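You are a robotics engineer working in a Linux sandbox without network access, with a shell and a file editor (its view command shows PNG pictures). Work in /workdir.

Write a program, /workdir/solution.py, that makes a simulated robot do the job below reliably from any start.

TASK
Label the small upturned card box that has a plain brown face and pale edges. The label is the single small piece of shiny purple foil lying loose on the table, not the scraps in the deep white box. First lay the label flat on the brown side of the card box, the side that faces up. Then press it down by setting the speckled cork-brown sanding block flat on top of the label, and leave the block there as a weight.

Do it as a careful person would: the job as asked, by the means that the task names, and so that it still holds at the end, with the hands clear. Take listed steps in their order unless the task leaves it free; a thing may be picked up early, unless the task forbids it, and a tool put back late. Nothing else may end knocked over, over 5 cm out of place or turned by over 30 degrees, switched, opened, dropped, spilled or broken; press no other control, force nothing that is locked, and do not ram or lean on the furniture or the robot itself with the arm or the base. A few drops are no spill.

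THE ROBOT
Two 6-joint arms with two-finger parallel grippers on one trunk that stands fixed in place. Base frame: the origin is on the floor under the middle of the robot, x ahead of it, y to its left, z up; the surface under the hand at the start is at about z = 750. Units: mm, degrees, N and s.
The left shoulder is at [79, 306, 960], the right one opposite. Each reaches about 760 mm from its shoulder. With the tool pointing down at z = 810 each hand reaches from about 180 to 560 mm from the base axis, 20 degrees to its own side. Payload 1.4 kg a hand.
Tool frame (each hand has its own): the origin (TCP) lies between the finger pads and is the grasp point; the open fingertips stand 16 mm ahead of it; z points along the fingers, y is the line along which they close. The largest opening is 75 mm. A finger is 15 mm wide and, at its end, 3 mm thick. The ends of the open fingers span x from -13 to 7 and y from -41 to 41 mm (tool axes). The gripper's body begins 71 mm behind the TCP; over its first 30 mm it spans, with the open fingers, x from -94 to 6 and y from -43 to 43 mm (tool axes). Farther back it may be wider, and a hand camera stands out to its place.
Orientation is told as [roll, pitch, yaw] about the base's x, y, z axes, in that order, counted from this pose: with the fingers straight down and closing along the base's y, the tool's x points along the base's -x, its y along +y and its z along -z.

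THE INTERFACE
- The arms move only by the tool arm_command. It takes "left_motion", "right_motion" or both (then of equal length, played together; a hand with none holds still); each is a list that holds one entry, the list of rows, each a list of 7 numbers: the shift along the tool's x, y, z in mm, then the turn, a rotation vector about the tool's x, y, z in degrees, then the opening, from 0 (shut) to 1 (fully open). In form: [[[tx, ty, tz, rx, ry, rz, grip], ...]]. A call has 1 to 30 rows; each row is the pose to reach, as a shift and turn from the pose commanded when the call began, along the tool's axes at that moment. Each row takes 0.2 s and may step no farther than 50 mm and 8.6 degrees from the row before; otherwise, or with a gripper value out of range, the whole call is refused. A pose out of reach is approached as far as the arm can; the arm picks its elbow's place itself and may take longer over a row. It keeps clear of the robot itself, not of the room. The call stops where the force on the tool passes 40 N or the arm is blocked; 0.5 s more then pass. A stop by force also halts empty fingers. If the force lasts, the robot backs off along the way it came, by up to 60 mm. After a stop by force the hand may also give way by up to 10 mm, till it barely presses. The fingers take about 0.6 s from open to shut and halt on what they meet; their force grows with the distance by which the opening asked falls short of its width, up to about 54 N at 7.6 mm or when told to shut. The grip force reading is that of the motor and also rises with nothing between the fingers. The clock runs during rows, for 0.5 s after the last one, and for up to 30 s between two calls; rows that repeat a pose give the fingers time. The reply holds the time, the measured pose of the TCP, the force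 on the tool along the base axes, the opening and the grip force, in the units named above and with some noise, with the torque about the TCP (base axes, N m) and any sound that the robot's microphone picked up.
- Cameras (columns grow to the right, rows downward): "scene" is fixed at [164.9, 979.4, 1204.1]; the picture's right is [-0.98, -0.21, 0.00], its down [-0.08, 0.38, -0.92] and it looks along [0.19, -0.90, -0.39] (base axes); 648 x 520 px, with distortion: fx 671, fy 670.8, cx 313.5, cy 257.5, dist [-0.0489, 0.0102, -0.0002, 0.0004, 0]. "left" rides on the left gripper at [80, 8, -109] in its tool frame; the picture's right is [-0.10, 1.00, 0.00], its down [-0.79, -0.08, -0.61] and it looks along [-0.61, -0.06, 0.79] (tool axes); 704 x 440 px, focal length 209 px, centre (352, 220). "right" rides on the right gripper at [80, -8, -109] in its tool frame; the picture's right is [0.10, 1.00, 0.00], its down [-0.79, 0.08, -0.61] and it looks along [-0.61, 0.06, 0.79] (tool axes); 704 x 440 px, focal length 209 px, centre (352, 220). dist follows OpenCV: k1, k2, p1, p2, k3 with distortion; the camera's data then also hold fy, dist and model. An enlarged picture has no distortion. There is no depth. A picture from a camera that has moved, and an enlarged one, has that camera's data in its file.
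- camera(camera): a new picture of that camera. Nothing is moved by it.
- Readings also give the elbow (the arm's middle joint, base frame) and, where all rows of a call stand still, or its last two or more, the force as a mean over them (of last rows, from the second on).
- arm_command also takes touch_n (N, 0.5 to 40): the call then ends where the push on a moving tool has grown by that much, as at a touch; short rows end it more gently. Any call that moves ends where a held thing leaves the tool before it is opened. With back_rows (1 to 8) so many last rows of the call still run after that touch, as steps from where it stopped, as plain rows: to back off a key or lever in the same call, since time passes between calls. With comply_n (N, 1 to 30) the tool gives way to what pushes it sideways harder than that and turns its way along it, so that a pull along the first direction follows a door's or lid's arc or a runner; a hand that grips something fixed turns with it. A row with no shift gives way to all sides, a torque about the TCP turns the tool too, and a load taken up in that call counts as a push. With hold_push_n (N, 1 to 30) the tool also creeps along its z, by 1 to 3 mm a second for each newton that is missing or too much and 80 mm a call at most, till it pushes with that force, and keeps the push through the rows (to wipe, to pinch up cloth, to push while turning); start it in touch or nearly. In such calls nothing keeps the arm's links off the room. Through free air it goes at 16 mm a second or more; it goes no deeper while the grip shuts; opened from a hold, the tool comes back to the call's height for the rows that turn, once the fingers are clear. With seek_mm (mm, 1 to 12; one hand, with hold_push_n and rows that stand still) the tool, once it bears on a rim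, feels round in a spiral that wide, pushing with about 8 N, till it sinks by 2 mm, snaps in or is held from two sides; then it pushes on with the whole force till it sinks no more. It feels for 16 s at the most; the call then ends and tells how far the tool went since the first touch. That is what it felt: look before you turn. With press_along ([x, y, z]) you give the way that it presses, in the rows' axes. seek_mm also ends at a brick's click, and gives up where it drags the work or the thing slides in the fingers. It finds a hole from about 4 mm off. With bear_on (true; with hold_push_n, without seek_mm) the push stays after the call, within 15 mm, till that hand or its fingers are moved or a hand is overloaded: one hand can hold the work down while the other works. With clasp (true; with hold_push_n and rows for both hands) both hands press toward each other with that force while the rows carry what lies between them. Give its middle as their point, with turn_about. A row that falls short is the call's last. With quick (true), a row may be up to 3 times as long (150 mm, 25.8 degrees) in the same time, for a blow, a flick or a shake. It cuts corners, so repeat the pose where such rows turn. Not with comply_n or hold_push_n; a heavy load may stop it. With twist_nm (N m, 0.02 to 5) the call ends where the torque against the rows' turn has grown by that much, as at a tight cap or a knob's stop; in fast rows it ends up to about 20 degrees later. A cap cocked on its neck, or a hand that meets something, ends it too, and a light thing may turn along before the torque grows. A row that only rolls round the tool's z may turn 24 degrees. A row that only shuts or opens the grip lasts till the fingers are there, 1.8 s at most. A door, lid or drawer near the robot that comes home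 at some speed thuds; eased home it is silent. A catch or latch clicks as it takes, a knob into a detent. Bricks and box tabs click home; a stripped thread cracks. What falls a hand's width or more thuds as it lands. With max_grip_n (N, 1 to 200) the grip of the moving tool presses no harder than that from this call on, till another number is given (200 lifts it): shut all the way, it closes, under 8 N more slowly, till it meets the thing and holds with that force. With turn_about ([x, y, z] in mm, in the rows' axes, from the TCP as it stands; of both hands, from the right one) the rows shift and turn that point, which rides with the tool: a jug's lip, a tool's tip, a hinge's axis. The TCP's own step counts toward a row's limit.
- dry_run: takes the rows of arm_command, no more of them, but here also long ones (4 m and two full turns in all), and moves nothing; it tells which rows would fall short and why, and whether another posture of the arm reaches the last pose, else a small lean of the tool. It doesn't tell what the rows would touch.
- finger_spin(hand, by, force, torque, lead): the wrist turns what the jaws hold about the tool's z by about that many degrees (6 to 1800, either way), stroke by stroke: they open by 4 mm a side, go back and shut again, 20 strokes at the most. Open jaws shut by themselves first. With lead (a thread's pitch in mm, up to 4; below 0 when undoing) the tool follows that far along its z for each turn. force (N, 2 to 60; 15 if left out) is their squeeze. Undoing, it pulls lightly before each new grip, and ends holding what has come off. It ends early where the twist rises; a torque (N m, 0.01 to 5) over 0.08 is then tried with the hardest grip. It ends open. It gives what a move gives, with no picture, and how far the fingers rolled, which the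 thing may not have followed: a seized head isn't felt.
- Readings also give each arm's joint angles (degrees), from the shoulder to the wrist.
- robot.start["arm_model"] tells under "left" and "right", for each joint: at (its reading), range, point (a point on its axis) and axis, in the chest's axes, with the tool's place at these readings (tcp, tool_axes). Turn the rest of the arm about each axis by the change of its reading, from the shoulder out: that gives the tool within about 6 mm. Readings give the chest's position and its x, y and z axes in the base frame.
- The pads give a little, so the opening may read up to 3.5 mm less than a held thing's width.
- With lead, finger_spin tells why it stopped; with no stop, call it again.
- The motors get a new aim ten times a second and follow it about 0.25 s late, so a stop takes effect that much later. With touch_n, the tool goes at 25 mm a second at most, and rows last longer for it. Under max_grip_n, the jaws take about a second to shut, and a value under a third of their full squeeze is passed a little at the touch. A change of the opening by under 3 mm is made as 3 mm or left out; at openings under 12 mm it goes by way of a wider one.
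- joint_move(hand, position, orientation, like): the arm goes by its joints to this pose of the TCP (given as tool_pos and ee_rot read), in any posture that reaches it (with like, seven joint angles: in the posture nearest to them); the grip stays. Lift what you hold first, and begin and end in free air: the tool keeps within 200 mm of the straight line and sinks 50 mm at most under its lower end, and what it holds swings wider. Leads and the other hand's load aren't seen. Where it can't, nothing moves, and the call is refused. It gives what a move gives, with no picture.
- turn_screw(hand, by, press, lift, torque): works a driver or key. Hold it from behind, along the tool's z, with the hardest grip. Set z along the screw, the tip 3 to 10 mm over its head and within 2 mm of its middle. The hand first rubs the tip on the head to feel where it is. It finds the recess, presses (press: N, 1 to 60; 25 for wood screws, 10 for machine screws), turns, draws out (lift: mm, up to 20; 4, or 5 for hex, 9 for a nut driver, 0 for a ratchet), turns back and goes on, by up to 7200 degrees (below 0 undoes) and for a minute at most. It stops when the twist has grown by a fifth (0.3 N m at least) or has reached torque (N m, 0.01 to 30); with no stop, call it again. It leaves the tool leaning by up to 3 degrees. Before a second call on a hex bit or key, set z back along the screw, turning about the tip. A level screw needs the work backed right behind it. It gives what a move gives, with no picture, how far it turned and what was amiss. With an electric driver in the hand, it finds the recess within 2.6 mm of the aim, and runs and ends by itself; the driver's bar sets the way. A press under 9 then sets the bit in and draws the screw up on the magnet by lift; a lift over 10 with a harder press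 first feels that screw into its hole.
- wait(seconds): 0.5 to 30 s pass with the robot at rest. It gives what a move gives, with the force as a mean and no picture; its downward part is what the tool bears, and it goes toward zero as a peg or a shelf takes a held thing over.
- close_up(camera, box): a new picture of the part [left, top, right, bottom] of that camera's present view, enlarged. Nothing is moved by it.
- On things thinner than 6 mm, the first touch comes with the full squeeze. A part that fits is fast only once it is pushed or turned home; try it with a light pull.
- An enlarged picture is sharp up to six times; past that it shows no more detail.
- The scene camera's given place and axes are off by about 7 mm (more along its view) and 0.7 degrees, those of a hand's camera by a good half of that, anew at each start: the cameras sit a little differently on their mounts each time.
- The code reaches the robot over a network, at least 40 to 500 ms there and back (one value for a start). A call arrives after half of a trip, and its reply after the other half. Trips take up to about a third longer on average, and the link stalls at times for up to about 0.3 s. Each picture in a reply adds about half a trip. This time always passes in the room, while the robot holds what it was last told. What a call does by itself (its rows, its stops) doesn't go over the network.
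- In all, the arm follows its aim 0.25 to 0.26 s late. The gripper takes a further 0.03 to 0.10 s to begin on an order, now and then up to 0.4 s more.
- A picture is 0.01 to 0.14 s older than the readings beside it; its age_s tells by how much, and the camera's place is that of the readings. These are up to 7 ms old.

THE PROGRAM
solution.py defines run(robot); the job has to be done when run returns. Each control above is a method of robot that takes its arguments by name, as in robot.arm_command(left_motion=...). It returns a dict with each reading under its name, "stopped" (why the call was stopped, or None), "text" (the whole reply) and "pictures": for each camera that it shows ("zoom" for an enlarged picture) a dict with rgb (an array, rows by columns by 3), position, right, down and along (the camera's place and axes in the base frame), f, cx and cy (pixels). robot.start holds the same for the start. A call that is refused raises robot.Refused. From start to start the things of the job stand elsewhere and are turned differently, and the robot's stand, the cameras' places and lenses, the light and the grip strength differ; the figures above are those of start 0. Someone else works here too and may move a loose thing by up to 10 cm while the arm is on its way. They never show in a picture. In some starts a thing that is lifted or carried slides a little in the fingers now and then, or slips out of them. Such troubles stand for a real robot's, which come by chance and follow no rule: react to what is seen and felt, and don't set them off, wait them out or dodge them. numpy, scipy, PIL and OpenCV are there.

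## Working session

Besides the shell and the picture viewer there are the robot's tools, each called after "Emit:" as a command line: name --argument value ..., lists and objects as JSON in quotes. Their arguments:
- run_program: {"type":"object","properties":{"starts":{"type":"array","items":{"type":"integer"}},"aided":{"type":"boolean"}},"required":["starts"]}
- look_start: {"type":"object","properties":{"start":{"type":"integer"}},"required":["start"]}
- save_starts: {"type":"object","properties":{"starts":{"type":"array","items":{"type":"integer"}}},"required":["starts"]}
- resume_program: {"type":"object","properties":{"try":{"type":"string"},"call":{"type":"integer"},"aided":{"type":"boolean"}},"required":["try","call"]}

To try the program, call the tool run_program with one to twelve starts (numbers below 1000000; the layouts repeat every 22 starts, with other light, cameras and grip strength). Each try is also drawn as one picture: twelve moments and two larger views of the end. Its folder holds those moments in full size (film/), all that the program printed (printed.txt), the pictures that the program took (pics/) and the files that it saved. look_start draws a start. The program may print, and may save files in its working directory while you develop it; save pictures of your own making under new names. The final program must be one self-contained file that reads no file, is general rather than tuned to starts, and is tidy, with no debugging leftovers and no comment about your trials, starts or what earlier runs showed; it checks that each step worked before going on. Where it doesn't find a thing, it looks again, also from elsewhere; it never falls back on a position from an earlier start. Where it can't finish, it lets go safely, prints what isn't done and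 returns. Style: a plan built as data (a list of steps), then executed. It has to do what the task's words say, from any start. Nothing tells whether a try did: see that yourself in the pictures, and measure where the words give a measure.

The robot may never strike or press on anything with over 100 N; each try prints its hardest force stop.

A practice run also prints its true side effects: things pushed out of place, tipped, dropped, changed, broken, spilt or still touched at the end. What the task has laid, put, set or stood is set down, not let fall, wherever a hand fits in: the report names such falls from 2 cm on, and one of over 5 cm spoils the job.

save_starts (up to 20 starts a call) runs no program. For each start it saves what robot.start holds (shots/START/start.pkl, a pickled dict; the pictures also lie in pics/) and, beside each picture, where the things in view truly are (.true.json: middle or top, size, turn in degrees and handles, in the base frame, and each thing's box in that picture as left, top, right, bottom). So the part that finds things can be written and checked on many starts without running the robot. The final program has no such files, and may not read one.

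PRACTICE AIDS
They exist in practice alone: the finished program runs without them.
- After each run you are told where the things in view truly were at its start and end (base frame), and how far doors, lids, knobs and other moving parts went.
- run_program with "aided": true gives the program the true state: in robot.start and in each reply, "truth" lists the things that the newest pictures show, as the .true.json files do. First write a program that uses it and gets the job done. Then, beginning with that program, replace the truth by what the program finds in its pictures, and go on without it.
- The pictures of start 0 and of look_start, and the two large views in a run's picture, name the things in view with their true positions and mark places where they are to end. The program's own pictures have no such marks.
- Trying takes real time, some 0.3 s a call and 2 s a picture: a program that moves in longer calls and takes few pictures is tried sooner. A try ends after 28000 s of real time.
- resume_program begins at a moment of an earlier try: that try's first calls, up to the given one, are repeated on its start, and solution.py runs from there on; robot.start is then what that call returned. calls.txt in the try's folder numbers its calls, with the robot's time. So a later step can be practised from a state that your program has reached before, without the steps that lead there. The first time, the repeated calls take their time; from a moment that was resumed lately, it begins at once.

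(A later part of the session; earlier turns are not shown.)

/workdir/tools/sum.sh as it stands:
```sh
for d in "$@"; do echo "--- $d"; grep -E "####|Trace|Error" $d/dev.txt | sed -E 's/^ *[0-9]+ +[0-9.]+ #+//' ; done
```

Emit:
run_program --starts '[25,30,31,32,33,35]' --aided true

```text
start 25: the program ran to its end; ended at 165 s after 99 calls; force stops 0; side effects: none; picture: runs/025_start25/film.png
truly, at the start (base frame, mm): offcut of foil middle [425.0, 105.0, 754.0], its own corners [[383.0, 111.0, 761.0], [406.0, 69.0, 754.0], [467.0, 100.0, 756.0], [442.0, 141.0, 760.0]], 100% lying open; upturned card box middle [443.0, 364.0, 784.0], turned 34.0 degrees; sanding block middle [474.0, -93.0, 765.0], turned -74.0 degrees; free end of the tape middle [383.0, -278.0, 828.0], slid to 0.0 (shut 0.0, open 45.0); tape roll middle [467.0, -276.0, 808.0], turned to 0.0 degrees (shut 0.0, open 360.0); red tape dispenser middle [455.0, -276.0, 798.0], turned -89.0 degrees; wooden box middle [419.0, 530.0, 846.0], turned 159.0 degrees; wooden pot middle [540.0, 88.0, 758.0], turned -50.0 degrees; swivel lid middle [423.0, 546.0, 851.0], turned to -0.0 degrees (shut 0.0, open 135.0); swivel lid middle [356.0, 562.0, 810.0], turned to -0.0 degrees (shut 0.0, open 135.0); swivel lid middle [598.0, 243.0, 780.0], turned to 128.7 degrees (shut 0.0, open 135.0); wooden box middle [357.0, 578.0, 809.0], turned 169.0 degrees; small patterned box middle [432.0, -347.0, 758.0], turned -92.0 degrees; wooden pot middle [598.0, 178.0, 761.0], turned -80.0 degrees; wooden box middle [600.0, 155.0, 763.0], turned -86.0 degrees; wooden pot lid middle [657.0, -88.0, 782.0], turned -108.0 degrees
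truly, at the end (base frame, mm): offcut of foil middle [447.0, 352.0, 821.0], its own corners [[445.0, 318.0, 828.0], [483.0, 342.0, 823.0], [454.0, 388.0, 820.0], [410.0, 366.0, 825.0]], 90% lying open; upturned card box middle [443.0, 364.0, 784.0], turned 34.0 degrees; sanding block middle [474.0, -93.0, 765.0], turned -74.0 degrees; free end of the tape middle [383.0, -278.0, 828.0], slid to 0.0 (shut 0.0, open 45.0); tape roll middle [467.0, -276.0, 808.0], turned to 0.0 degrees (shut 0.0, open 360.0); small patterned box middle [432.0, -347.0, 758.0], turned -92.0 degrees; wooden box middle [419.0, 530.0, 846.0], turned 159.0 degrees; red tape dispenser middle [455.0, -276.0, 798.0], turned -89.0 degrees; red gift box lid middle [436.0, -466.0, 783.0], turned -93.0 degrees; swivel lid middle [423.0, 546.0, 851.0], turned to -0.0 degrees (shut 0.0, open 135.0); swivel lid middle [356.0, 562.0, 810.0], turned to -0.0 degrees (shut 0.0, open 135.0); wooden box middle [357.0, 578.0, 809.0], turned 169.0 degrees; swivel lid middle [358.0, 596.0, 809.0], turned to 0.0 degrees (shut 0.0, open 135.0); wooden box middle [359.0, 612.0, 809.0], turned 173.0 degrees; swivel lid middle [390.0, 621.0, 827.0], turned to -0.0 degrees (shut 0.0, open 135.0); wooden box middle [460.0, 577.0, 823.0], turned -70.0 degrees
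truly, parts that move: free end of the tape slides from 0 (shut) to 45 (open) mm: 0 at the start, 0 to 0 on the way, 0 at the end; tape roll turns from 0 (shut) to 360 (open) degrees: 0 at the start, 0 to 0 on the way, 0 at the end; swivel lid turns from 0 (shut) to 135 (open) degrees: -0 at the start, -0 to -0 on the way, -0 at the end; swivel lid turns from 0 (shut) to 135 (open) degrees: -0 at the start, -0 to -0 on the way, -0 at the end; swivel lid turns from 0 (shut) to 135 (open) degrees: 128.7 at the start, 128.7 to 128.7 on the way, 128.7 at the end; swivel lid turns from 0 (shut) to 135 (open) degrees: 0 at the start, 0 to 0 on the way, 0 at the end; swivel lid turns from 0 (shut) to 135 (open) degrees: -0 at the start, -0 to -0 on the way, -0 at the end; swivel lid turns from 0 (shut) to 135 (open) degrees: -0 at the start, -0 to -0 on the way, -0 at the end
bring the block within reach: the right arm cannot get near [ 456.  436.  864.]
bring the block within reach: the right arm cannot get near [ 456.  436.  864.]
bring the block within reach: the right arm cannot get near [ 456.  436.  864.]
bring the block within reach: the right arm cannot get near [ 456.  436.  864.]
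bring the block within reach: the right arm cannot get near [ 456.  436.  864.]
bring the block within reach: the right arm cannot get near [ 456.  436.  864.]
bring the block within reach: the right arm cannot get near [ 456.  436.  864.]
bring the block within reach: the right arm cannot get near [ 456.  436.  864.]
bring the block within reach: the right arm cannot get near [ 456.  436.  864.]
bring the block within reach: the right arm cannot get near [ 456.  436.  864.]
Not done: bring the block within reach; pick up the block; set the block on the label; take the hands clear

start 30: the program ran to its end; ended at 62 s after 32 calls; force stops 0; side effects: none; picture: runs/025_start30/film.png
truly, at the start (base frame, mm): offcut of foil middle [425.0, 205.0, 754.0], its own corners [[383.0, 211.0, 761.0], [406.0, 169.0, 754.0], [467.0, 200.0, 756.0], [442.0, 241.0, 760.0]], 100% lying open; upturned card box middle [437.0, 332.0, 784.0], turned -3.0 degrees; sanding block middle [432.0, 104.0, 765.0], turned 85.0 degrees; free end of the tape middle [383.0, -178.0, 828.0], slid to 0.0 (shut 0.0, open 45.0); wooden box middle [419.0, 630.0, 846.0], turned 159.0 degrees; swivel lid middle [598.0, 343.0, 780.0], turned to 128.7 degrees (shut 0.0, open 135.0); swivel lid middle [423.0, 646.0, 851.0], turned to -0.0 degrees (shut 0.0, open 135.0); tape roll middle [467.0, -176.0, 808.0], turned to 0.0 degrees (shut 0.0, open 360.0); red tape dispenser middle [455.0, -176.0, 798.0], turned -89.0 degrees; swivel lid middle [356.0, 662.0, 810.0], turned to -0.0 degrees (shut 0.0, open 135.0); wooden pot middle [598.0, 278.0, 761.0], turned -80.0 degrees; wooden box middle [600.0, 255.0, 763.0], turned -86.0 degrees; wooden pot middle [540.0, 188.0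, 758.0], turned -50.0 degrees; wooden box middle [357.0, 678.0, 809.0], turned 169.0 degrees; wooden box middle [460.0, 677.0, 823.0], turned -70.0 degrees; swivel lid middle [547.0, 656.0, 866.0], turned to -0.0 degrees (shut 0.0, open 135.0)
truly, at the end (base frame, mm): offcut of foil middle [450.0, 351.0, 824.0], its own corners [[423.0, 358.0, 830.0], [445.0, 323.0, 829.0], [478.0, 347.0, 828.0], [455.0, 377.0, 831.0]], 57% lying open; upturned card box middle [437.0, 332.0, 784.0], turned -3.0 degrees; sanding block middle [432.0, 104.0, 765.0], turned 85.0 degrees; free end of the tape middle [383.0, -178.0, 828.0], slid to 0.0 (shut 0.0, open 45.0); red gift box lid middle [436.0, -366.0, 783.0], turned -93.0 degrees; small patterned box middle [432.0, -247.0, 758.0], turned -92.0 degrees; tape roll middle [467.0, -176.0, 808.0], turned to 0.0 degrees (shut 0.0, open 360.0); red tape dispenser middle [455.0, -176.0, 798.0], turned -89.0 degrees; lattice lid middle [465.0, -569.0, 784.0], turned to -0.0 degrees (shut 0.0, open 100.0); lattice incense box middle [465.0, -568.0, 765.0], turned -5.0 degrees; wooden pot middle [540.0, 188.0, 758.0], turned -50.0 degrees; swivel lid middle [598.0, 343.0, 780.0], turned to 128.7 degrees (shut 0.0, open 135.0); wooden pot middle [598.0, 278.0, 761.0], turned -80.0 degrees; wooden box middle [600.0, 255.0, 763.0], turned -86.0 degrees; ribbon reel middle [633.0, -268.0, 774.0], turned -90.0 degrees; ribbon reel middle [638.0, -361.0, 774.0], turned -70.0 degrees
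truly, parts that move: free end of the tape slides from 0 (shut) to 45 (open) mm: 0 at the start, 0 to 0 on the way, 0 at the end; swivel lid turns from 0 (shut) to 135 (open) degrees: 128.7 at the start, 128.7 to 128.7 on the way, 128.7 at the end; swivel lid turns from 0 (shut) to 135 (open) degrees: -0 at the start, -0 to -0 on the way, -0 at the end; tape roll turns from 0 (shut) to 360 (open) degrees: 0 at the start, 0 to 0 on the way, 0 at the end; swivel lid turns from 0 (shut) to 135 (open) degrees: -0 at the start, -0 to -0 on the way, -0 at the end; swivel lid turns from 0 (shut) to 135 (open) degrees: -0 at the start, -0 to -0 on the way, -0 at the end; swivel lid turns from 0 (shut) to 135 (open) degrees: 128.7 at the start, 128.7 to 128.7 on the way, 128.7 at the end; lattice lid turns from 0 (shut) to 100 (open) degrees: -0 at the start, -0 to -0 on the way, -0 at the end
pick up the label: the fingertips slid over the label
lay the label on the box: the label is not in the hand
bring the label within reach: the right arm cannot get near [ 473.  345.  864.]
bring the label within reach: the right arm cannot get near [ 473.  345.  864.]
bring the label within reach: the right arm cannot get near [ 473.  345.  864.]
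bring the label within reach: the right arm cannot get near [ 473.  345.  864.]
bring the label within reach: the right arm cannot get near [ 473.  345.  864.]
bring the label within reach: the right arm cannot get near [ 473.  345.  864.]
bring the label within reach: the right arm cannot get near [ 473.  345.  864.]
bring the label within reach: the right arm cannot get near [ 473.  345.  864.]
Not done: bring the label within reach; pick up the label; lay the label on the box; smooth the label out; bring the block within reach; pick up the block; set the block on the label; take the hands clear

start 31: the program ran to its end; ended at 137 s after 83 calls; force stops 0; side effects: none; picture: runs/025_start31/film.png
truly, at the start (base frame, mm): offcut of foil middle [325.0, 205.0, 754.0], its own corners [[283.0, 211.0, 761.0], [306.0, 169.0, 754.0], [367.0, 200.0, 756.0], [342.0, 241.0, 760.0]], 100% lying open; upturned card box middle [356.0, 365.0, 784.0], turned 0.0 degrees; sanding block middle [440.0, 97.0, 765.0], turned 10.0 degrees; free end of the tape middle [283.0, -178.0, 828.0], slid to 0.0 (shut 0.0, open 45.0); tape roll middle [367.0, -176.0, 808.0], turned to 0.0 degrees (shut 0.0, open 360.0); swivel lid middle [498.0, 343.0, 780.0], turned to 128.7 degrees (shut 0.0, open 135.0); red tape dispenser middle [355.0, -176.0, 798.0], turned -89.0 degrees; wooden pot middle [440.0, 188.0, 758.0], turned -50.0 degrees; wooden pot middle [498.0, 278.0, 761.0], turned -80.0 degrees; wooden box middle [500.0, 255.0, 763.0], turned -86.0 degrees; wooden box middle [319.0, 630.0, 846.0], turned 159.0 degrees; small patterned box middle [332.0, -247.0, 758.0], turned -92.0 degrees; swivel lid middle [323.0, 646.0, 851.0], turned to -0.0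 degrees (shut 0.0, open 135.0); wooden pot middle [586.0, 0.0, 783.0], turned 123.0 degrees; ball of spoilt foil middle [499.0, -256.0, 910.0], turned 98.0 degrees; wooden pot lid middle [549.0, -147.0, 785.0], turned -105.0 degrees
truly, at the end (base frame, mm): upturned card box middle [356.0, 365.0, 784.0], turned 0.0 degrees; sanding block middle [355.0, 362.0, 834.0], turned -85.0 degrees; red gift box lid middle [336.0, -366.0, 783.0], turned -93.0 degrees; free end of the tape middle [283.0, -178.0, 828.0], slid to 0.0 (shut 0.0, open 45.0); offcut of foil middle [511.0, -316.0, 933.0], its own corners [[472.0, -277.0, 920.0], [499.0, -371.0, 932.0], [552.0, -355.0, 946.0], [526.0, -263.0, 927.0]], 100% lying open; small patterned box middle [332.0, -247.0, 758.0], turned -92.0 degrees; ball of spoilt foil middle [499.0, -256.0, 910.0], turned 98.0 degrees; tape roll middle [367.0, -176.0, 808.0], turned to 0.0 degrees (shut 0.0, open 360.0); red tape dispenser middle [355.0, -176.0, 798.0], turned -89.0 degrees; offcut of foil middle [553.0, -385.0, 932.0], its own corners [[503.0, -369.0, 933.0], [519.0, -421.0, 938.0], [603.0, -399.0, 938.0], [587.0, -348.0, 932.0]], 100% lying open; ball of spoilt foil middle [548.0, -243.0, 910.0], turned 51.0 degrees; swivel lid middle [498.0, 343.0, 780.0], turned to 128.7 degrees (shut 0.0, open 135.0); lattice lid middle [365.0, -568.0, 784.0], turned to -0.0 degrees (shut 0.0, open 100.0); wooden pot middle [440.0, 188.0, 758.0], turned -50.0 degrees; wooden pot middle [498.0, 278.0, 761.0], turned -80.0 degrees; wooden box middle [500.0, 255.0, 763.0], turned -86.0 degrees
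truly, parts that move: free end of the tape slides from 0 (shut) to 45 (open) mm: 0 at the start, 0 to 0 on the way, 0 at the end; tape roll turns from 0 (shut) to 360 (open) degrees: 0 at the start, 0 to 0 on the way, 0 at the end; swivel lid turns from 0 (shut) to 135 (open) degrees: 128.7 at the start, 128.7 to 128.7 on the way, 128.7 at the end; swivel lid turns from 0 (shut) to 135 (open) degrees: -0 at the start, -0 to -0 on the way, -0 at the end; swivel lid turns from 0 (shut) to 135 (open) degrees: 128.7 at the start, 128.7 to 128.7 on the way, 128.7 at the end; lattice lid turns from 0 (shut) to 100 (open) degrees: -0 at the start, -0 to -0 on the way, -0 at the end
Done: the label lies on the box, under the sanding block.

start 32: the program ran to its end; ended at 223 s after 121 calls; force stops 0; side effects: none; picture: runs/025_start32/film.png
truly, at the start (base frame, mm): offcut of foil middle [325.0, 205.0, 754.0], its own corners [[283.0, 211.0, 761.0], [306.0, 169.0, 754.0], [367.0, 200.0, 756.0], [342.0, 241.0, 760.0]], 100% lying open; upturned card box middle [387.0, 345.0, 784.0], turned -107.0 degrees; sanding block middle [343.0, 82.0, 765.0], turned 80.0 degrees; free end of the tape middle [283.0, -178.0, 828.0], slid to 0.0 (shut 0.0, open 45.0); tape roll middle [367.0, -176.0, 808.0], turned to 0.0 degrees (shut 0.0, open 360.0); red tape dispenser middle [355.0, -176.0, 798.0], turned -89.0 degrees; wooden pot middle [440.0, 188.0, 758.0], turned -50.0 degrees; wooden pot lid middle [557.0, 12.0, 782.0], turned -108.0 degrees; wooden box middle [319.0, 630.0, 846.0], turned 159.0 degrees; wooden pot middle [555.0, -9.0, 779.0], turned -115.0 degrees; wooden pot lid middle [553.0, -42.0, 774.0], turned -87.0 degrees; small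 patterned box middle [332.0, -247.0, 758.0], turned -92.0 degrees; swivel lid middle [323.0, 646.0, 851.0], turned to -0.0 degrees (shut 0.0, open 135.0); swivel lid middle [498.0, 343.0, 780.0], turned to 128.7 degrees (shut 0.0, open 135.0); wooden pot middle [586.0, 0.0, 783.0], turned 123.0 degrees; wooden pot lid middle [584.0, -27.0, 774.0], turned -86.0 degrees
truly, at the end (base frame, mm): upturned card box middle [388.0, 344.0, 784.0], turned -107.0 degrees; sanding block middle [381.0, 346.0, 834.0], turned 169.0 degrees; red gift box lid middle [336.0, -366.0, 783.0], turned -93.0 degrees; free end of the tape middle [283.0, -178.0, 828.0], slid to 0.0 (shut 0.0, open 45.0); small patterned box middle [332.0, -247.0, 758.0], turned -92.0 degrees; offcut of foil middle [511.0, -316.0, 933.0], its own corners [[472.0, -277.0, 920.0], [499.0, -371.0, 932.0], [552.0, -355.0, 946.0], [526.0, -263.0, 927.0]], 100% lying open; tape roll middle [367.0, -176.0, 808.0], turned to 0.0 degrees (shut 0.0, open 360.0); ball of spoilt foil middle [499.0, -256.0, 910.0], turned 98.0 degrees; red tape dispenser middle [355.0, -176.0, 798.0], turned -89.0 degrees; ball of spoilt foil middle [549.0, -352.0, 910.0], turned -27.0 degrees; offcut of foil middle [553.0, -385.0, 932.0], its own corners [[503.0, -369.0, 933.0], [519.0, -421.0, 938.0], [603.0, -399.0, 938.0], [587.0, -348.0, 932.0]], 100% lying open; ball of spoilt foil middle [548.0, -243.0, 910.0], turned 51.0 degrees; swivel lid middle [498.0, 343.0, 780.0], turned to 128.4 degrees (shut 0.0, open 135.0); lattice lid middle [365.0, -568.0, 784.0], turned to -0.0 degrees (shut 0.0, open 100.0); wooden pot middle [440.0, 188.0, 758.0], turned -50.0 degrees; ball of spoilt foil middle [576.0, -393.0, 911.0], turned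 114.0 degrees
truly, parts that move: free end of the tape slides from 0 (shut) to 45 (open) mm: 0 at the start, 0 to 0 on the way, 0 at the end; tape roll turns from 0 (shut) to 360 (open) degrees: 0 at the start, 0 to 0 on the way, 0 at the end; swivel lid turns from 0 (shut) to 135 (open) degrees: -0 at the start, -0 to -0 on the way, -0 at the end; swivel lid turns from 0 (shut) to 135 (open) degrees: 128.7 at the start, 128.7 to 128.7 on the way, 128.7 at the end; swivel lid turns from 0 (shut) to 135 (open) degrees: 128.7 at the start, 128.4 to 128.7 on the way, 128.4 at the end; lattice lid turns from 0 (shut) to 100 (open) degrees: -0 at the start, -0 to -0 on the way, -0 at the end
Done: the label lies on the box, under the sanding block.

start 33: the program ran to its end; ended at 203 s after 117 calls; force stops 0; side effects: none; picture: runs/025_start33/film.png
truly, at the start (base frame, mm): offcut of foil middle [375.0, 55.0, 754.0], its own corners [[333.0, 61.0, 761.0], [356.0, 19.0, 754.0], [417.0, 50.0, 756.0], [392.0, 91.0, 760.0]], 100% lying open; upturned card box middle [323.0, 273.0, 784.0], turned -3.0 degrees; sanding block middle [416.0, -98.0, 765.0], turned -73.0 degrees; free end of the tape middle [333.0, -328.0, 828.0], slid to 0.0 (shut 0.0, open 45.0); wooden pot middle [490.0, 38.0, 758.0], turned -50.0 degrees; tape roll middle [417.0, -326.0, 808.0], turned to 0.0 degrees (shut 0.0, open 360.0); red tape dispenser middle [405.0, -326.0, 798.0], turned -89.0 degrees; wooden box middle [550.0, 105.0, 763.0], turned -86.0 degrees; wooden pot middle [602.0, -227.0, 780.0], turned -95.0 degrees; wooden pot middle [548.0, 128.0, 761.0], turned -80.0 degrees; wooden pot middle [636.0, -150.0, 783.0], turned 123.0 degrees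; swivel lid middle [547.0, 193.0, 780.0], turned to 128.7 degrees (shut 0.0, open 135.0); wooden pot lid middle [634.0, -177.0, 774.0], turned -86.0 degrees; small patterned box middle [382.0, -397.0, 758.0], turned -92.0 degrees; wooden box middle [369.0, 480.0, 846.0], turned 159.0 degrees; swivel lid middle [373.0, 496.0, 851.0], turned to -0.0 degrees (shut 0.0, open 135.0)
truly, at the end (base frame, mm): upturned card box middle [322.0, 273.0, 784.0], turned -3.0 degrees; sanding block middle [321.0, 278.0, 834.0], turned -98.0 degrees; free end of the tape middle [333.0, -328.0, 828.0], slid to 0.0 (shut 0.0, open 45.0); wooden box middle [369.0, 480.0, 846.0], turned 159.0 degrees; swivel lid middle [373.0, 496.0, 851.0], turned to -0.0 degrees (shut 0.0, open 135.0); tape roll middle [417.0, -326.0, 808.0], turned to 0.0 degrees (shut 0.0, open 360.0); red tape dispenser middle [405.0, -326.0, 798.0], turned -89.0 degrees; small patterned box middle [382.0, -397.0, 758.0], turned -92.0 degrees; red gift box lid middle [386.0, -516.0, 783.0], turned -93.0 degrees; swivel lid middle [497.0, 506.0, 866.0], turned to -0.0 degrees (shut 0.0, open 135.0); red gift box middle [386.0, -516.0, 770.0], turned -93.0 degrees; wooden box middle [497.0, 506.0, 849.0], turned -157.0 degrees; offcut of foil middle [561.0, -466.0, 933.0], its own corners [[522.0, -427.0, 920.0], [549.0, -521.0, 932.0], [602.0, -505.0, 946.0], [576.0, -413.0, 927.0]], 100% lying open; swivel lid middle [547.0, 193.0, 780.0], turned to 128.7 degrees (shut 0.0, open 135.0); ball of spoilt foil middle [598.0, -502.0, 910.0], turned -27.0 degrees; ribbon reel middle [583.0, -418.0, 774.0], turned -90.0 degrees
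truly, parts that move: free end of the tape slides from 0 (shut) to 45 (open) mm: 0 at the start, 0 to 0 on the way, 0 at the end; tape roll turns from 0 (shut) to 360 (open) degrees: 0 at the start, 0 to 0 on the way, 0 at the end; swivel lid turns from 0 (shut) to 135 (open) degrees: 128.7 at the start, 128.7 to 128.7 on the way, 128.7 at the end; swivel lid turns from 0 (shut) to 135 (open) degrees: -0 at the start, -0 to -0 on the way, -0 at the end; swivel lid turns from 0 (shut) to 135 (open) degrees: 128.7 at the start, 128.7 to 128.7 on the way, 128.7 at the end; swivel lid turns from 0 (shut) to 135 (open) degrees: -0 at the start, -0 to -0 on the way, -0 at the end; swivel lid turns from 0 (shut) to 135 (open) degrees: -0 at the start, -0 to -0 on the way, -0 at the end; swivel lid turns from 0 (shut) to 135 (open) degrees: 0 at the start, 0 to 0 on the way, 0 at the end
Done: the label lies on the box, under the sanding block.

start 35: the program ran to its end; ended at 349 s after 179 calls; force stops 0; side effects: none; picture: runs/025_start35/film.png
truly, at the start (base frame, mm): offcut of foil middle [275.0, 55.0, 754.0], its own corners [[233.0, 61.0, 761.0], [256.0, 19.0, 754.0], [317.0, 50.0, 756.0], [292.0, 91.0, 760.0]], 100% lying open; upturned card box middle [259.0, 253.0, 784.0], turned -83.0 degrees; sanding block middle [325.0, -83.0, 765.0], turned 34.0 degrees; wooden pot middle [390.0, 38.0, 758.0], turned -50.0 degrees; wooden box middle [269.0, 480.0, 846.0], turned 159.0 degrees; swivel lid middle [273.0, 496.0, 851.0], turned to -0.0 degrees (shut 0.0, open 135.0); swivel lid middle [447.0, 193.0, 780.0], turned to 128.7 degrees (shut 0.0, open 135.0); swivel lid middle [397.0, 506.0, 866.0], turned to -0.0 degrees (shut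 0.0, open 135.0); wooden box middle [397.0, 506.0, 849.0], turned -157.0 degrees; wooden box middle [450.0, 105.0, 763.0], turned -86.0 degrees; wooden box middle [310.0, 527.0, 823.0], turned -70.0 degrees; wooden pot middle [448.0, 128.0, 761.0], turned -80.0 degrees; wooden pot lid middle [507.0, -138.0, 782.0], turned -108.0 degrees; swivel lid middle [206.0, 512.0, 810.0], turned to -0.0 degrees (shut 0.0, open 135.0); wooden pot middle [505.0, -159.0, 779.0], turned -115.0 degrees; free end of the tape middle [233.0, -328.0, 828.0], slid to 0.0 (shut 0.0, open 45.0)
truly, at the end (base frame, mm): upturned card box middle [259.0, 254.0, 784.0], turned -83.0 degrees; sanding block middle [272.0, 262.0, 834.0], turned -96.0 degrees; free end of the tape middle [233.0, -328.0, 828.0], slid to 0.0 (shut 0.0, open 45.0); tape roll middle [317.0, -326.0, 808.0], turned to 0.0 degrees (shut 0.0, open 360.0); red tape dispenser middle [305.0, -326.0, 798.0], turned -89.0 degrees; ball of spoilt foil middle [449.0, -406.0, 910.0], turned 98.0 degrees; small patterned box middle [282.0, -397.0, 758.0], turned -92.0 degrees; offcut of foil middle [461.0, -466.0, 933.0], its own corners [[422.0, -427.0, 920.0], [449.0, -521.0, 932.0], [502.0, -505.0, 946.0], [476.0, -413.0, 927.0]], 100% lying open; red gift box lid middle [286.0, -516.0, 783.0], turned -93.0 degrees; ball of spoilt foil middle [498.0, -502.0, 910.0], turned -27.0 degrees; swivel lid middle [447.0, 193.0, 780.0], turned to 128.7 degrees (shut 0.0, open 135.0); wooden pot middle [500.0, -316.0, 779.0], turned -75.0 degrees; ribbon reel middle [483.0, -418.0, 774.0], turned -90.0 degrees; offcut of foil middle [503.0, -535.0, 932.0], its own corners [[453.0, -519.0, 933.0], [469.0, -571.0, 938.0], [553.0, -549.0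, 938.0], [537.0, -498.0, 932.0]], 100% lying open; wooden pot middle [502.0, -227.0, 780.0], turned -95.0 degrees; deep white box middle [553.0, -470.0, 894.0], turned -77.0 degrees
truly, parts that move: swivel lid turns from 0 (shut) to 135 (open) degrees: -0 at the start, -0 to -0 on the way, -0 at the end; swivel lid turns from 0 (shut) to 135 (open) degrees: 128.7 at the start, 128.7 to 128.7 on the way, 128.7 at the end; swivel lid turns from 0 (shut) to 135 (open) degrees: -0 at the start, -0 to -0 on the way, -0 at the end; swivel lid turns from 0 (shut) to 135 (open) degrees: -0 at the start, -0 to -0 on the way, -0 at the end; free end of the tape slides from 0 (shut) to 45 (open) mm: 0 at the start, 0 to 0 on the way, 0 at the end; tape roll turns from 0 (shut) to 360 (open) degrees: 0 at the start, 0 to 0 on the way, 0 at the end; swivel lid turns from 0 (shut) to 135 (open) degrees: 128.7 at the start, -0 to 128.7 on the way, 128.7 at the end; swivel lid turns from 0 (shut) to 135 (open) degrees: -0 at the start, -0 to -0 on the way, -0 at the end
pick up the label: the fingertips slid over the label
pick up the block: the sanding block has gone from under the hand
Done: the label lies on the box, under the sanding block.
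```

```bash
cd /workdir; sh tools/sum.sh runs/025_* | grep -vE "^ (lay|smoo|set) |withdrawn sand" | cut -c1-200 | uniq; echo; grep -E "LOOK|====" runs/025_start25/dev.txt | cut -c1-200 | head -40
```

```text
--- runs/025_start25
 pick foil[420, 107, 863] L47/46 W40/46 y24 z[0, 5, 6, 5] o0.72 
   withdrawn foil[447, 363, 822] L60/46 W41/49 y121 z[2, 6, 0, 0] o0.85
   withdrawn foil[445, 372, 821] L58/56 W46/49 y122 z[5, 1, 0, 1] o0.93
   withdrawn foil[446, 357, 821] L59/55 W44/49 y123 z[9, 6, 0, 5] o0.92
   withdrawn foil[442, 367, 821] L60/56 W44/50 y123 z[8, 2, 0, 3] o0.93
   withdrawn foil[447, 352, 821] L59/54 W45/49 y124 z[8, 3, 0, 5] o0.90
!!!!! bring the block within reach Setback('the right arm cannot get near [ 456.  436.  864.]') foil[447, 352, 821] L59/54 W45/49 y124 z[8, 3, 0, 5] o0.90
 END t165 foil[447, 352, 821] L59/54 W45/49 y124 z[8, 3, 0, 5] o0.90 card[443.0, 364.0, 784.0] y34.0 ft[750.0, 819.0] sand[474.0, -93.0, 765.0] y-74.0 ft[750.0, 780.0]
--- runs/025_start30
!!!!! pick up the label Setback('the fingertips slid over the label') foil[433, 211, 753] L65/64 W47/46 y28 z[0, 10, 8, 14] o1.00
 pick foil[431, 213, 863] L35/42 W41/38 y20 z[3, 2, 0, 4] o0.55 
!!!!! lay the label on the box Setback('the label is not in the hand') foil[449, 352, 824] L37/40 W42/38 y57 z[2, 1, 0, 3] o0.55
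!!!!! bring the label within reach Setback('the right arm cannot get near [ 473.  345.  864.]') foil[450, 351, 824] L37/41 W41/38 y33 z[2, 1, 0, 3] o0.57
 END t62 foil[450, 351, 824] L37/41 W41/38 y33 z[2, 1, 0, 3] o0.57 card[437.0, 332.0, 784.0] y-3.0 ft[750.0, 819.0] sand[432.0, 104.0, 765.0] y85.0 ft[750.0, 780.0]
--- runs/025_start31
 pick foil[326, 207, 865] L49/50 W43/46 y21 z[5, 7, 0, 7] o0.77 
   withdrawn foil[358, 369, 823] L56/53 W43/47 y85 z[2, 2, 0, 6] o0.86
   withdrawn foil[359, 360, 823] L56/58 W45/46 y92 z[10, 5, 0, 10] o0.88
 pick foil[359, 360, 823] L56/58 W45/46 y92 z[10, 5, 0, 10] o0.88 
 END t136 foil[359, 360, 819] L65/61 W48/49 y92 z[0, 0, 0, 0] o0.98 card[356.0, 365.0, 784.0] y0.0 ft[750.0, 819.0] sand[355.0, 362.0, 834.0] y-85.0 ft[819.0, 849.0]
--- runs/025_start32
 pick foil[326, 208, 864] L46/46 W44/34 y25 z[0, 5, 18, 12] o0.65 
   withdrawn foil[381, 354, 823] L50/49 W44/33 y160 z[0, 11, 15, 16] o0.76
   withdrawn foil[377, 362, 822] L51/53 W45/42 y164 z[0, 9, 8, 16] o0.76
   withdrawn foil[386, 344, 821] L56/52 W43/47 y171 z[0, 8, 6, 4] o0.83
   withdrawn foil[390, 349, 821] L53/59 W46/48 y169 z[0, 3, 2, 8] o0.87
   withdrawn foil[383, 345, 820] L55/58 W46/48 y169 z[0, 3, 3, 4] o0.92
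 pick foil[383, 345, 820] L55/58 W46/48 y169 z[0, 3, 3, 4] o0.92 
 END t223 foil[383, 345, 819] L55/58 W46/49 y169 z[0, 0, 0, 0] o0.92 card[388.0, 344.0, 784.0] y-107.0 ft[750.0, 819.0] sand[381.0, 346.0, 834.0] y169.0 ft[819.0, 849.0]
--- runs/025_start33
 pick foil[377, 57, 864] L47/45 W46/34 y29 z[0, 0, 4, 9] o0.68 
   withdrawn foil[325, 283, 824] L50/51 W46/36 y91 z[2, 0, 10, 11] o0.71
   withdrawn foil[326, 276, 822] L52/53 W47/45 y85 z[7, 0, 5, 11] o0.82
   withdrawn foil[321, 275, 822] L65/56 W48/49 y81 z[2, 6, 0, 3] o0.96
 pick foil[321, 275, 822] L65/56 W48/49 y81 z[2, 6, 0, 3] o0.96 
 END t202 foil[320, 275, 819] L66/59 W49/49 y83 z[0, 0, 0, 0] o1.00 card[322.0, 273.0, 784.0] y-3.0 ft[750.0, 819.0] sand[321.0, 278.0, 834.0] y-98.0 ft[819.0, 849.0]
--- runs/025_start35
!!!!! pick up the label Setback('the fingertips slid over the label') foil[282, 59, 755] L61/56 W46/48 y29 z[0, 7, 14, 18] o1.00
 pick foil[286, 60, 865] L34/32 W43/45 y34 z[12, 4, 8, 0] o0.55 
   withdrawn foil[277, 253, 822] L35/34 W43/43 y12 z[7, 0, 6, 0] o0.58
   withdrawn foil[267, 249, 822] L40/41 W44/44 y8 z[10, 0, 7, 2] o0.68
   withdrawn foil[267, 255, 822] L49/44 W48/44 y2 z[4, 5, 8, 0] o0.73
   withdrawn foil[263, 255, 821] L48/50 W49/46 y2 z[3, 1, 4, 0] o0.80
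   withdrawn foil[271, 259, 821] L53/38 W48/48 y-5 z[3, 0, 0, 2] o0.76
!!!!! pick up the block Setback('the sanding block has gone from under the hand') foil[271, 259, 821] L53/38 W48/48 y-5 z[3, 0, 0, 2] o0.76
 pick foil[271, 259, 821] L53/38 W48/48 y-5 z[3, 0, 0, 2] o0.76 
 END t349 foil[270, 260, 819] L56/40 W49/46 y-7 z[0, 0, 0, 0] o0.79 card[259.0, 254.0, 784.0] y-83.0 ft[750.0, 819.0] sand[272.0, 262.0, 834.0] y-96.0 ft[819.0, 850.0]

  0   0.0 r LOOK  card[-3.2  3.4  0.9] labe[-0.4  0.4 -0.8] len67 o0.93 | b [-1.3 -2.   3.4] sd [ 0.3  0.3  3.4] tw0.0 m [ 0.  0.  0.] 0 
  0   0.0 l LOOK  sand[-30.1 -41.   -6.6] labe[ -7.7 -20.4  -7.9] len73 o1.00 | b [-1.7 -0.   0.7] sd [ 1.2  2.2  4.9] tw0.0 m [ 0.  0.  0.] 0 
  0   0.0 ===== find the card box
  4   7.9 l LOOK  card[-5.3  5.8 -6.8]  | b [-2.8  0.5 -8.3] sd [ 0.4  0.5  0.3] tw0.0 m [ 0.  0.  0.] 0 
  4   7.9 ===== pick up the label
  6  11.9 l LOOK  sand[-20.4 -21.5  -6.2] labe[ 2.2 -7.  -7.6] len69 o0.99 | b [-2.8  0.5 -8.3] sd [ 0.5  0.6  1.2] tw0.0 m [ 0.  0.  0.] 0 
  9  17.4 l LOOK  sand[-18.4 -24.   -5.3] labe[ 2.6 -8.9 -6.5] len66 o0.90 | b [-2.9  0.3 -7.6] sd [ 0.5  0.6  1.5] tw0.0 m [-3.9 -1.2  9.7] 1 
 18  37.4 l LOOK   | b [-2.6  0.6 -2.1] sd [ 0.5  0.6  0.9] tw0.0 m [-3.9 -1.2  9.7] 1 hold [ 5.2  1.4] 1.0
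 18  37.4 ===== lay the label on the box
 20  44.2 l LOOK  card[-4.8  4.8 -6.8]  | b [-2.7  1.2  1.2] sd [ 0.6  0.5  0.5] tw0.0 m [-3.9 -1.2  9.7] 1 hold [ 3.9  0.4] 1.0
 22  47.3 l LOOK  card[-3.6 -0.1 -7.1]  | b [-2.5  1.4  0. ] sd [ 0.5  0.4  0.3] tw0.0 m [-3.9 -1.2  9.7] 1 hold [ 2.7  0.6] 1.0
 33  63.3 l LOOK  card[-4.8  5.4 -6.9] labe[-6.1  4.3 -6.5]^ len61 o0.82 | b [-2.4  1.3  1.7] sd [ 0.5  0.4  0.3] tw0.0 m [-3.9 -1.2  9.7] 1 
 33  63.3 ===== smooth the label out
 35  65.5 l LOOK  card[-1.3  3.6 -7.2] labe[-2.6  2.7 -7.1]^ len61 o0.83 | b [-2.4  1.1  1.5] sd [ 0.4  0.4  0.3] tw0.0 m [-3.9 -1.2  9.7] 1 
 38  68.9 l LOOK  card[-3.5  3.  -6.7] sand[-30.5 508.7 -78.7] labe[-4.7  1.7 -4.7]^ len60 o0.83 | b [-2.5  1.2  1.4] sd [ 0.5  0.4  1.2] tw0.0 m [-3.9 -1.2  9.7] 2 
 49  90.1 l LOOK  card[-4.2  5.7 -6.9] labe[-5.1  5.  -8. ]^ len57 o0.79 | b [-2.5  1.1  1.7] sd [ 0.5  0.4  0.3] tw0.0 m [-3.9 -1.2  9.7] 2 
 51  92.3 l LOOK  card[-2.9  4.3 -7.2] labe[-4.   3.8 -7.7]^ len58 o0.81 | b [-2.4  1.   1.2] sd [ 0.4  0.4  0.3] tw0.0 m [-3.9 -1.2  9.7] 2 
 54  95.7 l LOOK  card[-5.   2.8 -6.7] sand[-33.  505.2 -78.6] labe[-6.4  2.1 -7.1]^ len57 o0.78 | b [-2.5  1.2  1.8] sd [ 0.5  0.4  1.1] tw0.0 m [-4.  -1.2  9.7] 3 
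 64 111.3 l LOOK  card[-4.4  5.  -6.9] labe[-6.7  5.8 -5.5]^ len61 o0.84 | b [-2.5  1.   1.6] sd [ 0.5  0.4  0.3] tw0.0 m [-4.  -1.2  9.8] 4 
 66 113.5 l LOOK  card[-0.6  2.8 -7.1] labe[-3.3  3.8 -6.2]^ len61 o0.85 | b [-2.4  0.9  1.4] sd [ 0.4  0.4  0.3] tw0.0 m [-4.  -1.2  9.8] 4 
 69 117.1 l LOOK  card[-3.3  2.3 -6.6] sand[-30.4 510.7 -78.6] labe[-5.6  2.5 -4.7]^ len60 o0.81 | b [-2.6  1.2  1.5] sd [ 0.5  0.4  1.2] tw0.0 m [-4.  -1.3  9.9] 5 
 80 133.8 l LOOK  card[-4.8  4.9 -6.8] labe[-6.4  5.9 -7.8]^ len58 o0.79 | b [-2.5  1.1  1.8] sd [ 0.5  0.4  0.3] tw0.0 m [-4.  -1.3  9.9] 5 
 82 136.1 l LOOK  card[-2.4  3.4 -7.1] labe[-4.2  4.7 -7.9]^ len59 o0.81 | b [-2.5  1.   1.7] sd [ 0.4  0.4  0.3] tw0.0 m [-4.  -1.3  9.9] 6 
 85 139.6 l LOOK  card[-4.5  2.1 -6.5] sand[-29.7 506.7 -78.5] labe[-6.8  2.7 -6. ]^ len58 o0.78 | b [-2.5  1.2  1.4] sd [ 0.5  0.4  1.2] tw0.0 m [-4.  -1.3  9.9] 7 
 95 154.6 l LOOK  card[-4.9  5.1 -6.8] labe[-9.   7.1 -8.4]^ len61 o0.84 | b [-2.5  1.1  2. ] sd [ 0.5  0.4  0.3] tw0.0 m [-4.  -1.3  9.9] 7 
 95 154.6 ===== bring the block within reach
 97 159.2 ===== bring the block within reach
 97 159.2 ===== bring the block within reach
 97 159.2 ===== bring the block within reach
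 97 159.2 ===== bring the block within reach
 97 159.2 ===== bring the block within reach
 97 159.2 ===== bring the block within reach
 97 159.2 ===== bring the block within reach
 97 159.2 ===== bring the block within reach
 97 159.2 ===== bring the block within reach
```

```bash
cd /workdir; cut -c1-200 runs/025_start30/dev.txt | head -48; cat tools/vw.py tools/replay.py
```

```text
  0   0.0 r LOOK  labe[21.8 44.2 -1.9] len80 o1.24 | b [ 0.  0.  0.] sd [ 3.   3.5  5. ] tw0.0 m [ 0.  0.  0.] 0 
  0   0.0 l LOOK  card[ 6.2  8.   4.5] sand[ 25.    4.7   6.8] labe[ 16.7   6.    7. ] len67 o0.96 | b [ 0.7  3.2  1.4] sd [ 0.9  0.6  2.4] tw0.0 m [  7.    1.5 -11. ] 1 
  0   0.0 ===== find the card box
  1   1.9 r move [274.1 -11.4 975. ] y0 p0 v36 err [ 0.6 -1.  -1.1] dy0.2 F [-3.  -3.1 -1.8] w75.0 
  2   5.5 r move [ 260. -330.  975.] y0 p0 v36 err [-1.  -0.5 -0.4] dy0.0 F [-2.1  0.  -1.1] w75.0 
  3   7.3 l move [ 468.1  342.6  889. ] y6 p0 v36 err [-0.4  1.1 -0.2] dy0.1 F [-6.9  0.3 -1.6] w75.0 
  4   7.3 l LOOK  card[ 2.4 -0.7 -0.1] sand[-3.8 -5.6 -1.2] labe[-1.5 -1.9 -1.6] len70 o1.02 | b [ 0.6  3.1  1.2] sd [ 0.5  0.5  1.3] tw-5.8 m [  7.    1.5 -11. ] 2 
  4   7.3 ===== pick up the label
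  5  10.0 l move [ 447.7  196.7  864. ] y-15 p0 v36 err [ 1.1 -0.3  1.2] dy0.1 F [-3.8  1.6  1. ] w75.0 
  6  10.0 l LOOK  card[ 2.8 -6.5 -1. ] sand[ -2.1 -10.5  -0.6] labe[-1.1 -7.6 -1.3] len69 o1.01 | b [ 1.3  3.5  3.3] sd [ 0.4  0.4  1.2] tw-5.3 m [  7.    1.5 -11. ] 3 
  7  13.4 l move [ 423.9  197.4  864. ] y-64 p0 v36 err [-0.5  0.3 -1.9] dy0.2 F [ 4.4 -0.6  0.4] w75.0 
  8  15.7 l move [ 423.9  197.4  771. ] y-65 p0 v22 err [-0.6 -0.8  0.1] dy-0.5 F [-0.2 -0.3  1.4] w75.0 
  9  15.7 l LOOK  sand[-5.8 -9.7 -0.9] labe[-3.8 -6.   1.6] len69 o1.02 | b [ 1.3  3.5  4. ] sd [ 0.5  0.5  1.4] tw-5.3 m [  7.    1.5 -11. ] 4 
 10  17.4 l grip 28.0 w 27.6 F 1.0 [ 423.1  196.6  771.2] foil[425, 205, 754] L66/68 W48/48 y27 z[7, 0, 2, 6] o1.00 sand[432.0, 104.0, 765.0] y85.0 ft[750.0, 780.0]
 11  19.8 l move [ 421.2  199.   746. ] y-62 p0 v5 err [-0.2 -0.7  7.8] dy-0.4 F [-0.4 -0.3  5.8] w27.6 
 11  19.8    learn_height [ 1.3  3.5  1.2]
 12  23.2 l grip 0.0 w 0.0 F 5.9 [ 420.7  198.7  750.9] foil[433, 211, 753] L65/64 W47/46 y28 z[0, 10, 8, 14] o1.00 sand[432.0, 104.0, 765.0] y85.0 ft[750.0, 780.0]
 12  23.2 ####!!!!! pick up the label Setback('the fingertips slid over the label') foil[433, 211, 753] L65/64 W47/46 y28 z[0, 10, 8, 14] o1.00
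 13  25.6 l move [ 420.7  198.7  864. ] y-61 p0 v22 err [-0.1  1.  -1.5] dy0.0 F [ 0.6 -0.9 -1.6] w0.0 
 14  27.0 l grip 75.0 w 75.0 F -2.3 [ 420.9  199.9  862.6] foil[431, 211, 753] L65/66 W48/47 y28 z[0, 7, 6, 11] o1.00 sand[432.0, 104.0, 765.0] y85.0 ft[750.0, 780.0]
 14  27.0 ===== pick up the label
 15  30.1 l move [ 445.3  192.3  864. ] y-16 p0 v36 err [-1.5  1.1 -0.5] dy-0.1 F [-5.4  1.   0.2] w75.0 
 16  30.1 l LOOK  card[ 1.9 -4.3 -0.7] sand[-1.6 -7.6 -0.2] labe[ 0.5 -5.  -1.1] len69 o1.01 | b [ 1.6  3.5  2.3] sd [ 0.4  0.4  1.3] tw-5.3 m [  7.    1.5 -11. ] 5 
 17  33.6 l move [ 431.5  206.   864. ] y-63 p0 v36 err [ 0.2  0.5 -1.1] dy0.1 F [ 6.3 -1.1 -0.7] w75.0 
 18  35.8 l move [ 431.5  206.   771. ] y-63 p0 v22 err [-0.7 -0.5 -0.1] dy-0.2 F [ 0.1  0.4  1.4] w75.0 
 19  35.8 l LOOK  labe[-2.8 -5.   0. ] len68 o1.01 | b [ 1.6  3.5  2.3] sd [ 0.4  0.4  1.3] tw-5.3 m [  7.    1.5 -11.1] 6 
 20  37.6 l grip 34.0 w 33.8 F 1.7 [ 429.9  205.5  770.2] foil[431, 211, 753] L65/66 W48/47 y28 z[0, 7, 6, 11] o1.00 sand[432.0, 104.0, 765.0] y85.0 ft[750.0, 780.0]
 21  40.0 l move [ 428.2  206.   746. ] y-62 p0 v5 err [ 0.8  1.   6.2] dy-0.1 F [-0.3 -0.5  6.6] w33.8 
 21  40.0    learn_height [ 1.7  3.4  1.2]
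 22  43.2 l grip 0.0 w 1.6 F 6.5 [ 429.2  208.   751. ] foil[432, 212, 754] L34/38 W43/38 y22 z[1, 0, 0, 3] o0.54 sand[432.0, 104.0, 765.0] y85.0 ft[750.0, 780.0]
 23  45.2 l move [ 429.2  208.   771. ] y-62 p0 v5 err [-0.3  0.5 -0.2] dy0.0 F [-1.7 -0.5 -2. ] w1.6 foil[431, 212, 771] L35/41 W41/37 y20 z[3, 1, 0, 3] o0.55
 24  47.4 l move [ 428.9  208.5  864. ] y-62 p0 v22 err [ 0.1  1.1 -1.1] dy0.0 F [-0.1  0.8 -1.6] w1.6 foil[431, 213, 863] L35/42 W41/38 y20 z[3, 2, 0, 4] o0.55
 25  47.4 l LOOK  card[ 0.5 -3.4 -0.8] sand[ 12.6 193.5 -88.8]  | b [ 1.6  3.5  0.7] sd [ 0.5  0.6  1.4] tw-5.3 m [  7.    1.5 -11.1] 6 hold [-1.5 -3.3] 1.0
 25  47.4 #### pick foil[431, 213, 863] L35/42 W41/38 y20 z[3, 2, 0, 4] o0.55 
 25  47.4 ===== lay the label on the box
 26  51.8 l move [ 462.4  326.9  889. ] y-4 p0 v22 err [-1.   0.3 -0.5] dy-0.4 F [-6.  -2.  -1.4] w1.6 foil[460, 324, 890] L35/42 W40/38 y79 z[4, 3, 0, 5] o0.54
 28  53.4 l grip 75.0 w 74.7 F -1.3 [ 462.1  327.2  889.2] foil[449, 352, 824] L37/40 W42/38 y57 z[2, 1, 0, 3] o0.55 sand[432.0, 104.0, 765.0] y85.0 ft[750.0, 780.0]
 28  53.4 ####!!!!! lay the label on the box Setback('the label is not in the hand') foil[449, 352, 824] L37/40 W42/38 y57 z[2, 1, 0, 3] o0.55
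 28  53.4 ===== bring the label within reach
 29  55.0 l move [ 442.7  322.   975. ] y-4 p0 v36 err [ 4.6 -0.2  0.9] dy-0.0 F [ 1.2  1.1  0. ] w74.7 
 30  57.4 l move [ 260.  340.  975.] y-0 p0 v36 err [-2.7 -0.   0.4] dy-0.1 F [ 2.7 -0.5  1.8] w74.7 
 30  57.4 ####!!!!! bring the label within reach Setback('the right arm cannot get near [ 473.  345.  864.]') foil[450, 351, 824] L37/41 W41/38 y33 z[2, 1, 0, 3] o0.57
 30  57.4 ===== bring the label within reach
 30  57.4 ####!!!!! bring the label within reach Setback('the right arm cannot get near [ 473.  345.  864.]') foil[450, 351, 824] L37/41 W41/38 y33 z[2, 1, 0, 3] o0.57
 30  57.4 ===== bring the label within reach
 30  57.4 ####!!!!! bring the label within reach Setback('the right arm cannot get near [ 473.  345.  864.]') foil[450, 351, 824] L37/41 W41/38 y33 z[2, 1, 0, 3] o0.57
 30  57.4 ===== bring the label within reach
 30  57.4 ####!!!!! bring the label within reach Setback('the right arm cannot get near [ 473.  345.  864.]') foil[450, 351, 824] L37/41 W41/38 y33 z[2, 1, 0, 3] o0.57
# vw.py run n1 n2 ... : montage of the hand pictures taken at these call numbers
import sys,pickle,cv2,numpy as np
def load(d): return pickle.load(open(d+'/dev.pkl','rb'))
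if __name__=='__main__':
    ims=[];D=None
    for a in sys.argv[1:]:
        if not a.isdigit(): D=load(a);name=a[5:];continue
        for v in D['views']:
            if v['n']==int(a):
                im=np.ascontiguousarray(v['pic']['rgb'][...,::-1]); cv2.putText(im,f"{name} {a} {v['side']}",(5,18),0,0.55,(0,255,255),1,cv2.LINE_AA); ims.append(im)
    if len(ims)%2: ims.append(ims[0]*0)
    cv2.imwrite('/workdir/view/a.png',np.vstack([np.hstack(ims[i:i+2]) for i in range(0,len(ims),2)]))
import sys,pickle,copy,time
exec(''.join(open(f'/workdir/src/{n}.py').read() for n in('a_head','b_arm','c_vision','d_job')))
np.set_printoptions(precision=1,suppress=True,linewidth=200,sign=' ')
TH={t.name:t for t in(BOX,BLOCK,LABEL)}
class Fake:
    def __init__(s,start): s.start=start
def views(d,ns=None):
    D=pickle.load(open(d+'/dev.pkl','rb')); A={h:Arm(Fake(D['start']),h) for h in('left','right')}
    for v in D['views']:
        if ns and v['n'] not in ns: continue
        a=A[v['side']]; a.joints=v['joints']; a.width=v['width']; a.pitch=v['pitch']; a.white=v['white']
        a.load=TH.get(v['load']); a.hold=v['hold'] and Hold(*v['hold']); a.calibration.__dict__.update(copy.deepcopy(v['cal'])); a.calibration.sightings={}
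        view=View(a,v['pic']); view.rec=v; view.places={TH[k]:Place(*p) for k,p in v['places'].items()}
        view.truth={TH[k]:t for k,t in v['truth'].items()}
        yield view
def tplace(th,t):
    if th is LABEL:
        c=np.array(t['own_corners']); return Place(np.array(t['centre'][:2]),bearing((c[2]-c[1]+c[3]-c[0])[:2]),t['centre'][2]-4)
    return Place(np.array(t['centre'][:2]),t['yaw']+(90 if th is BOX else 0),t['foot_top_z'][0])
```

```bash
cd /workdir; python3 tools/vw.py runs/025_start30 25 27 runs/025_start25 38 4 runs/025_start35 25 19
```

```text
(no output)
```

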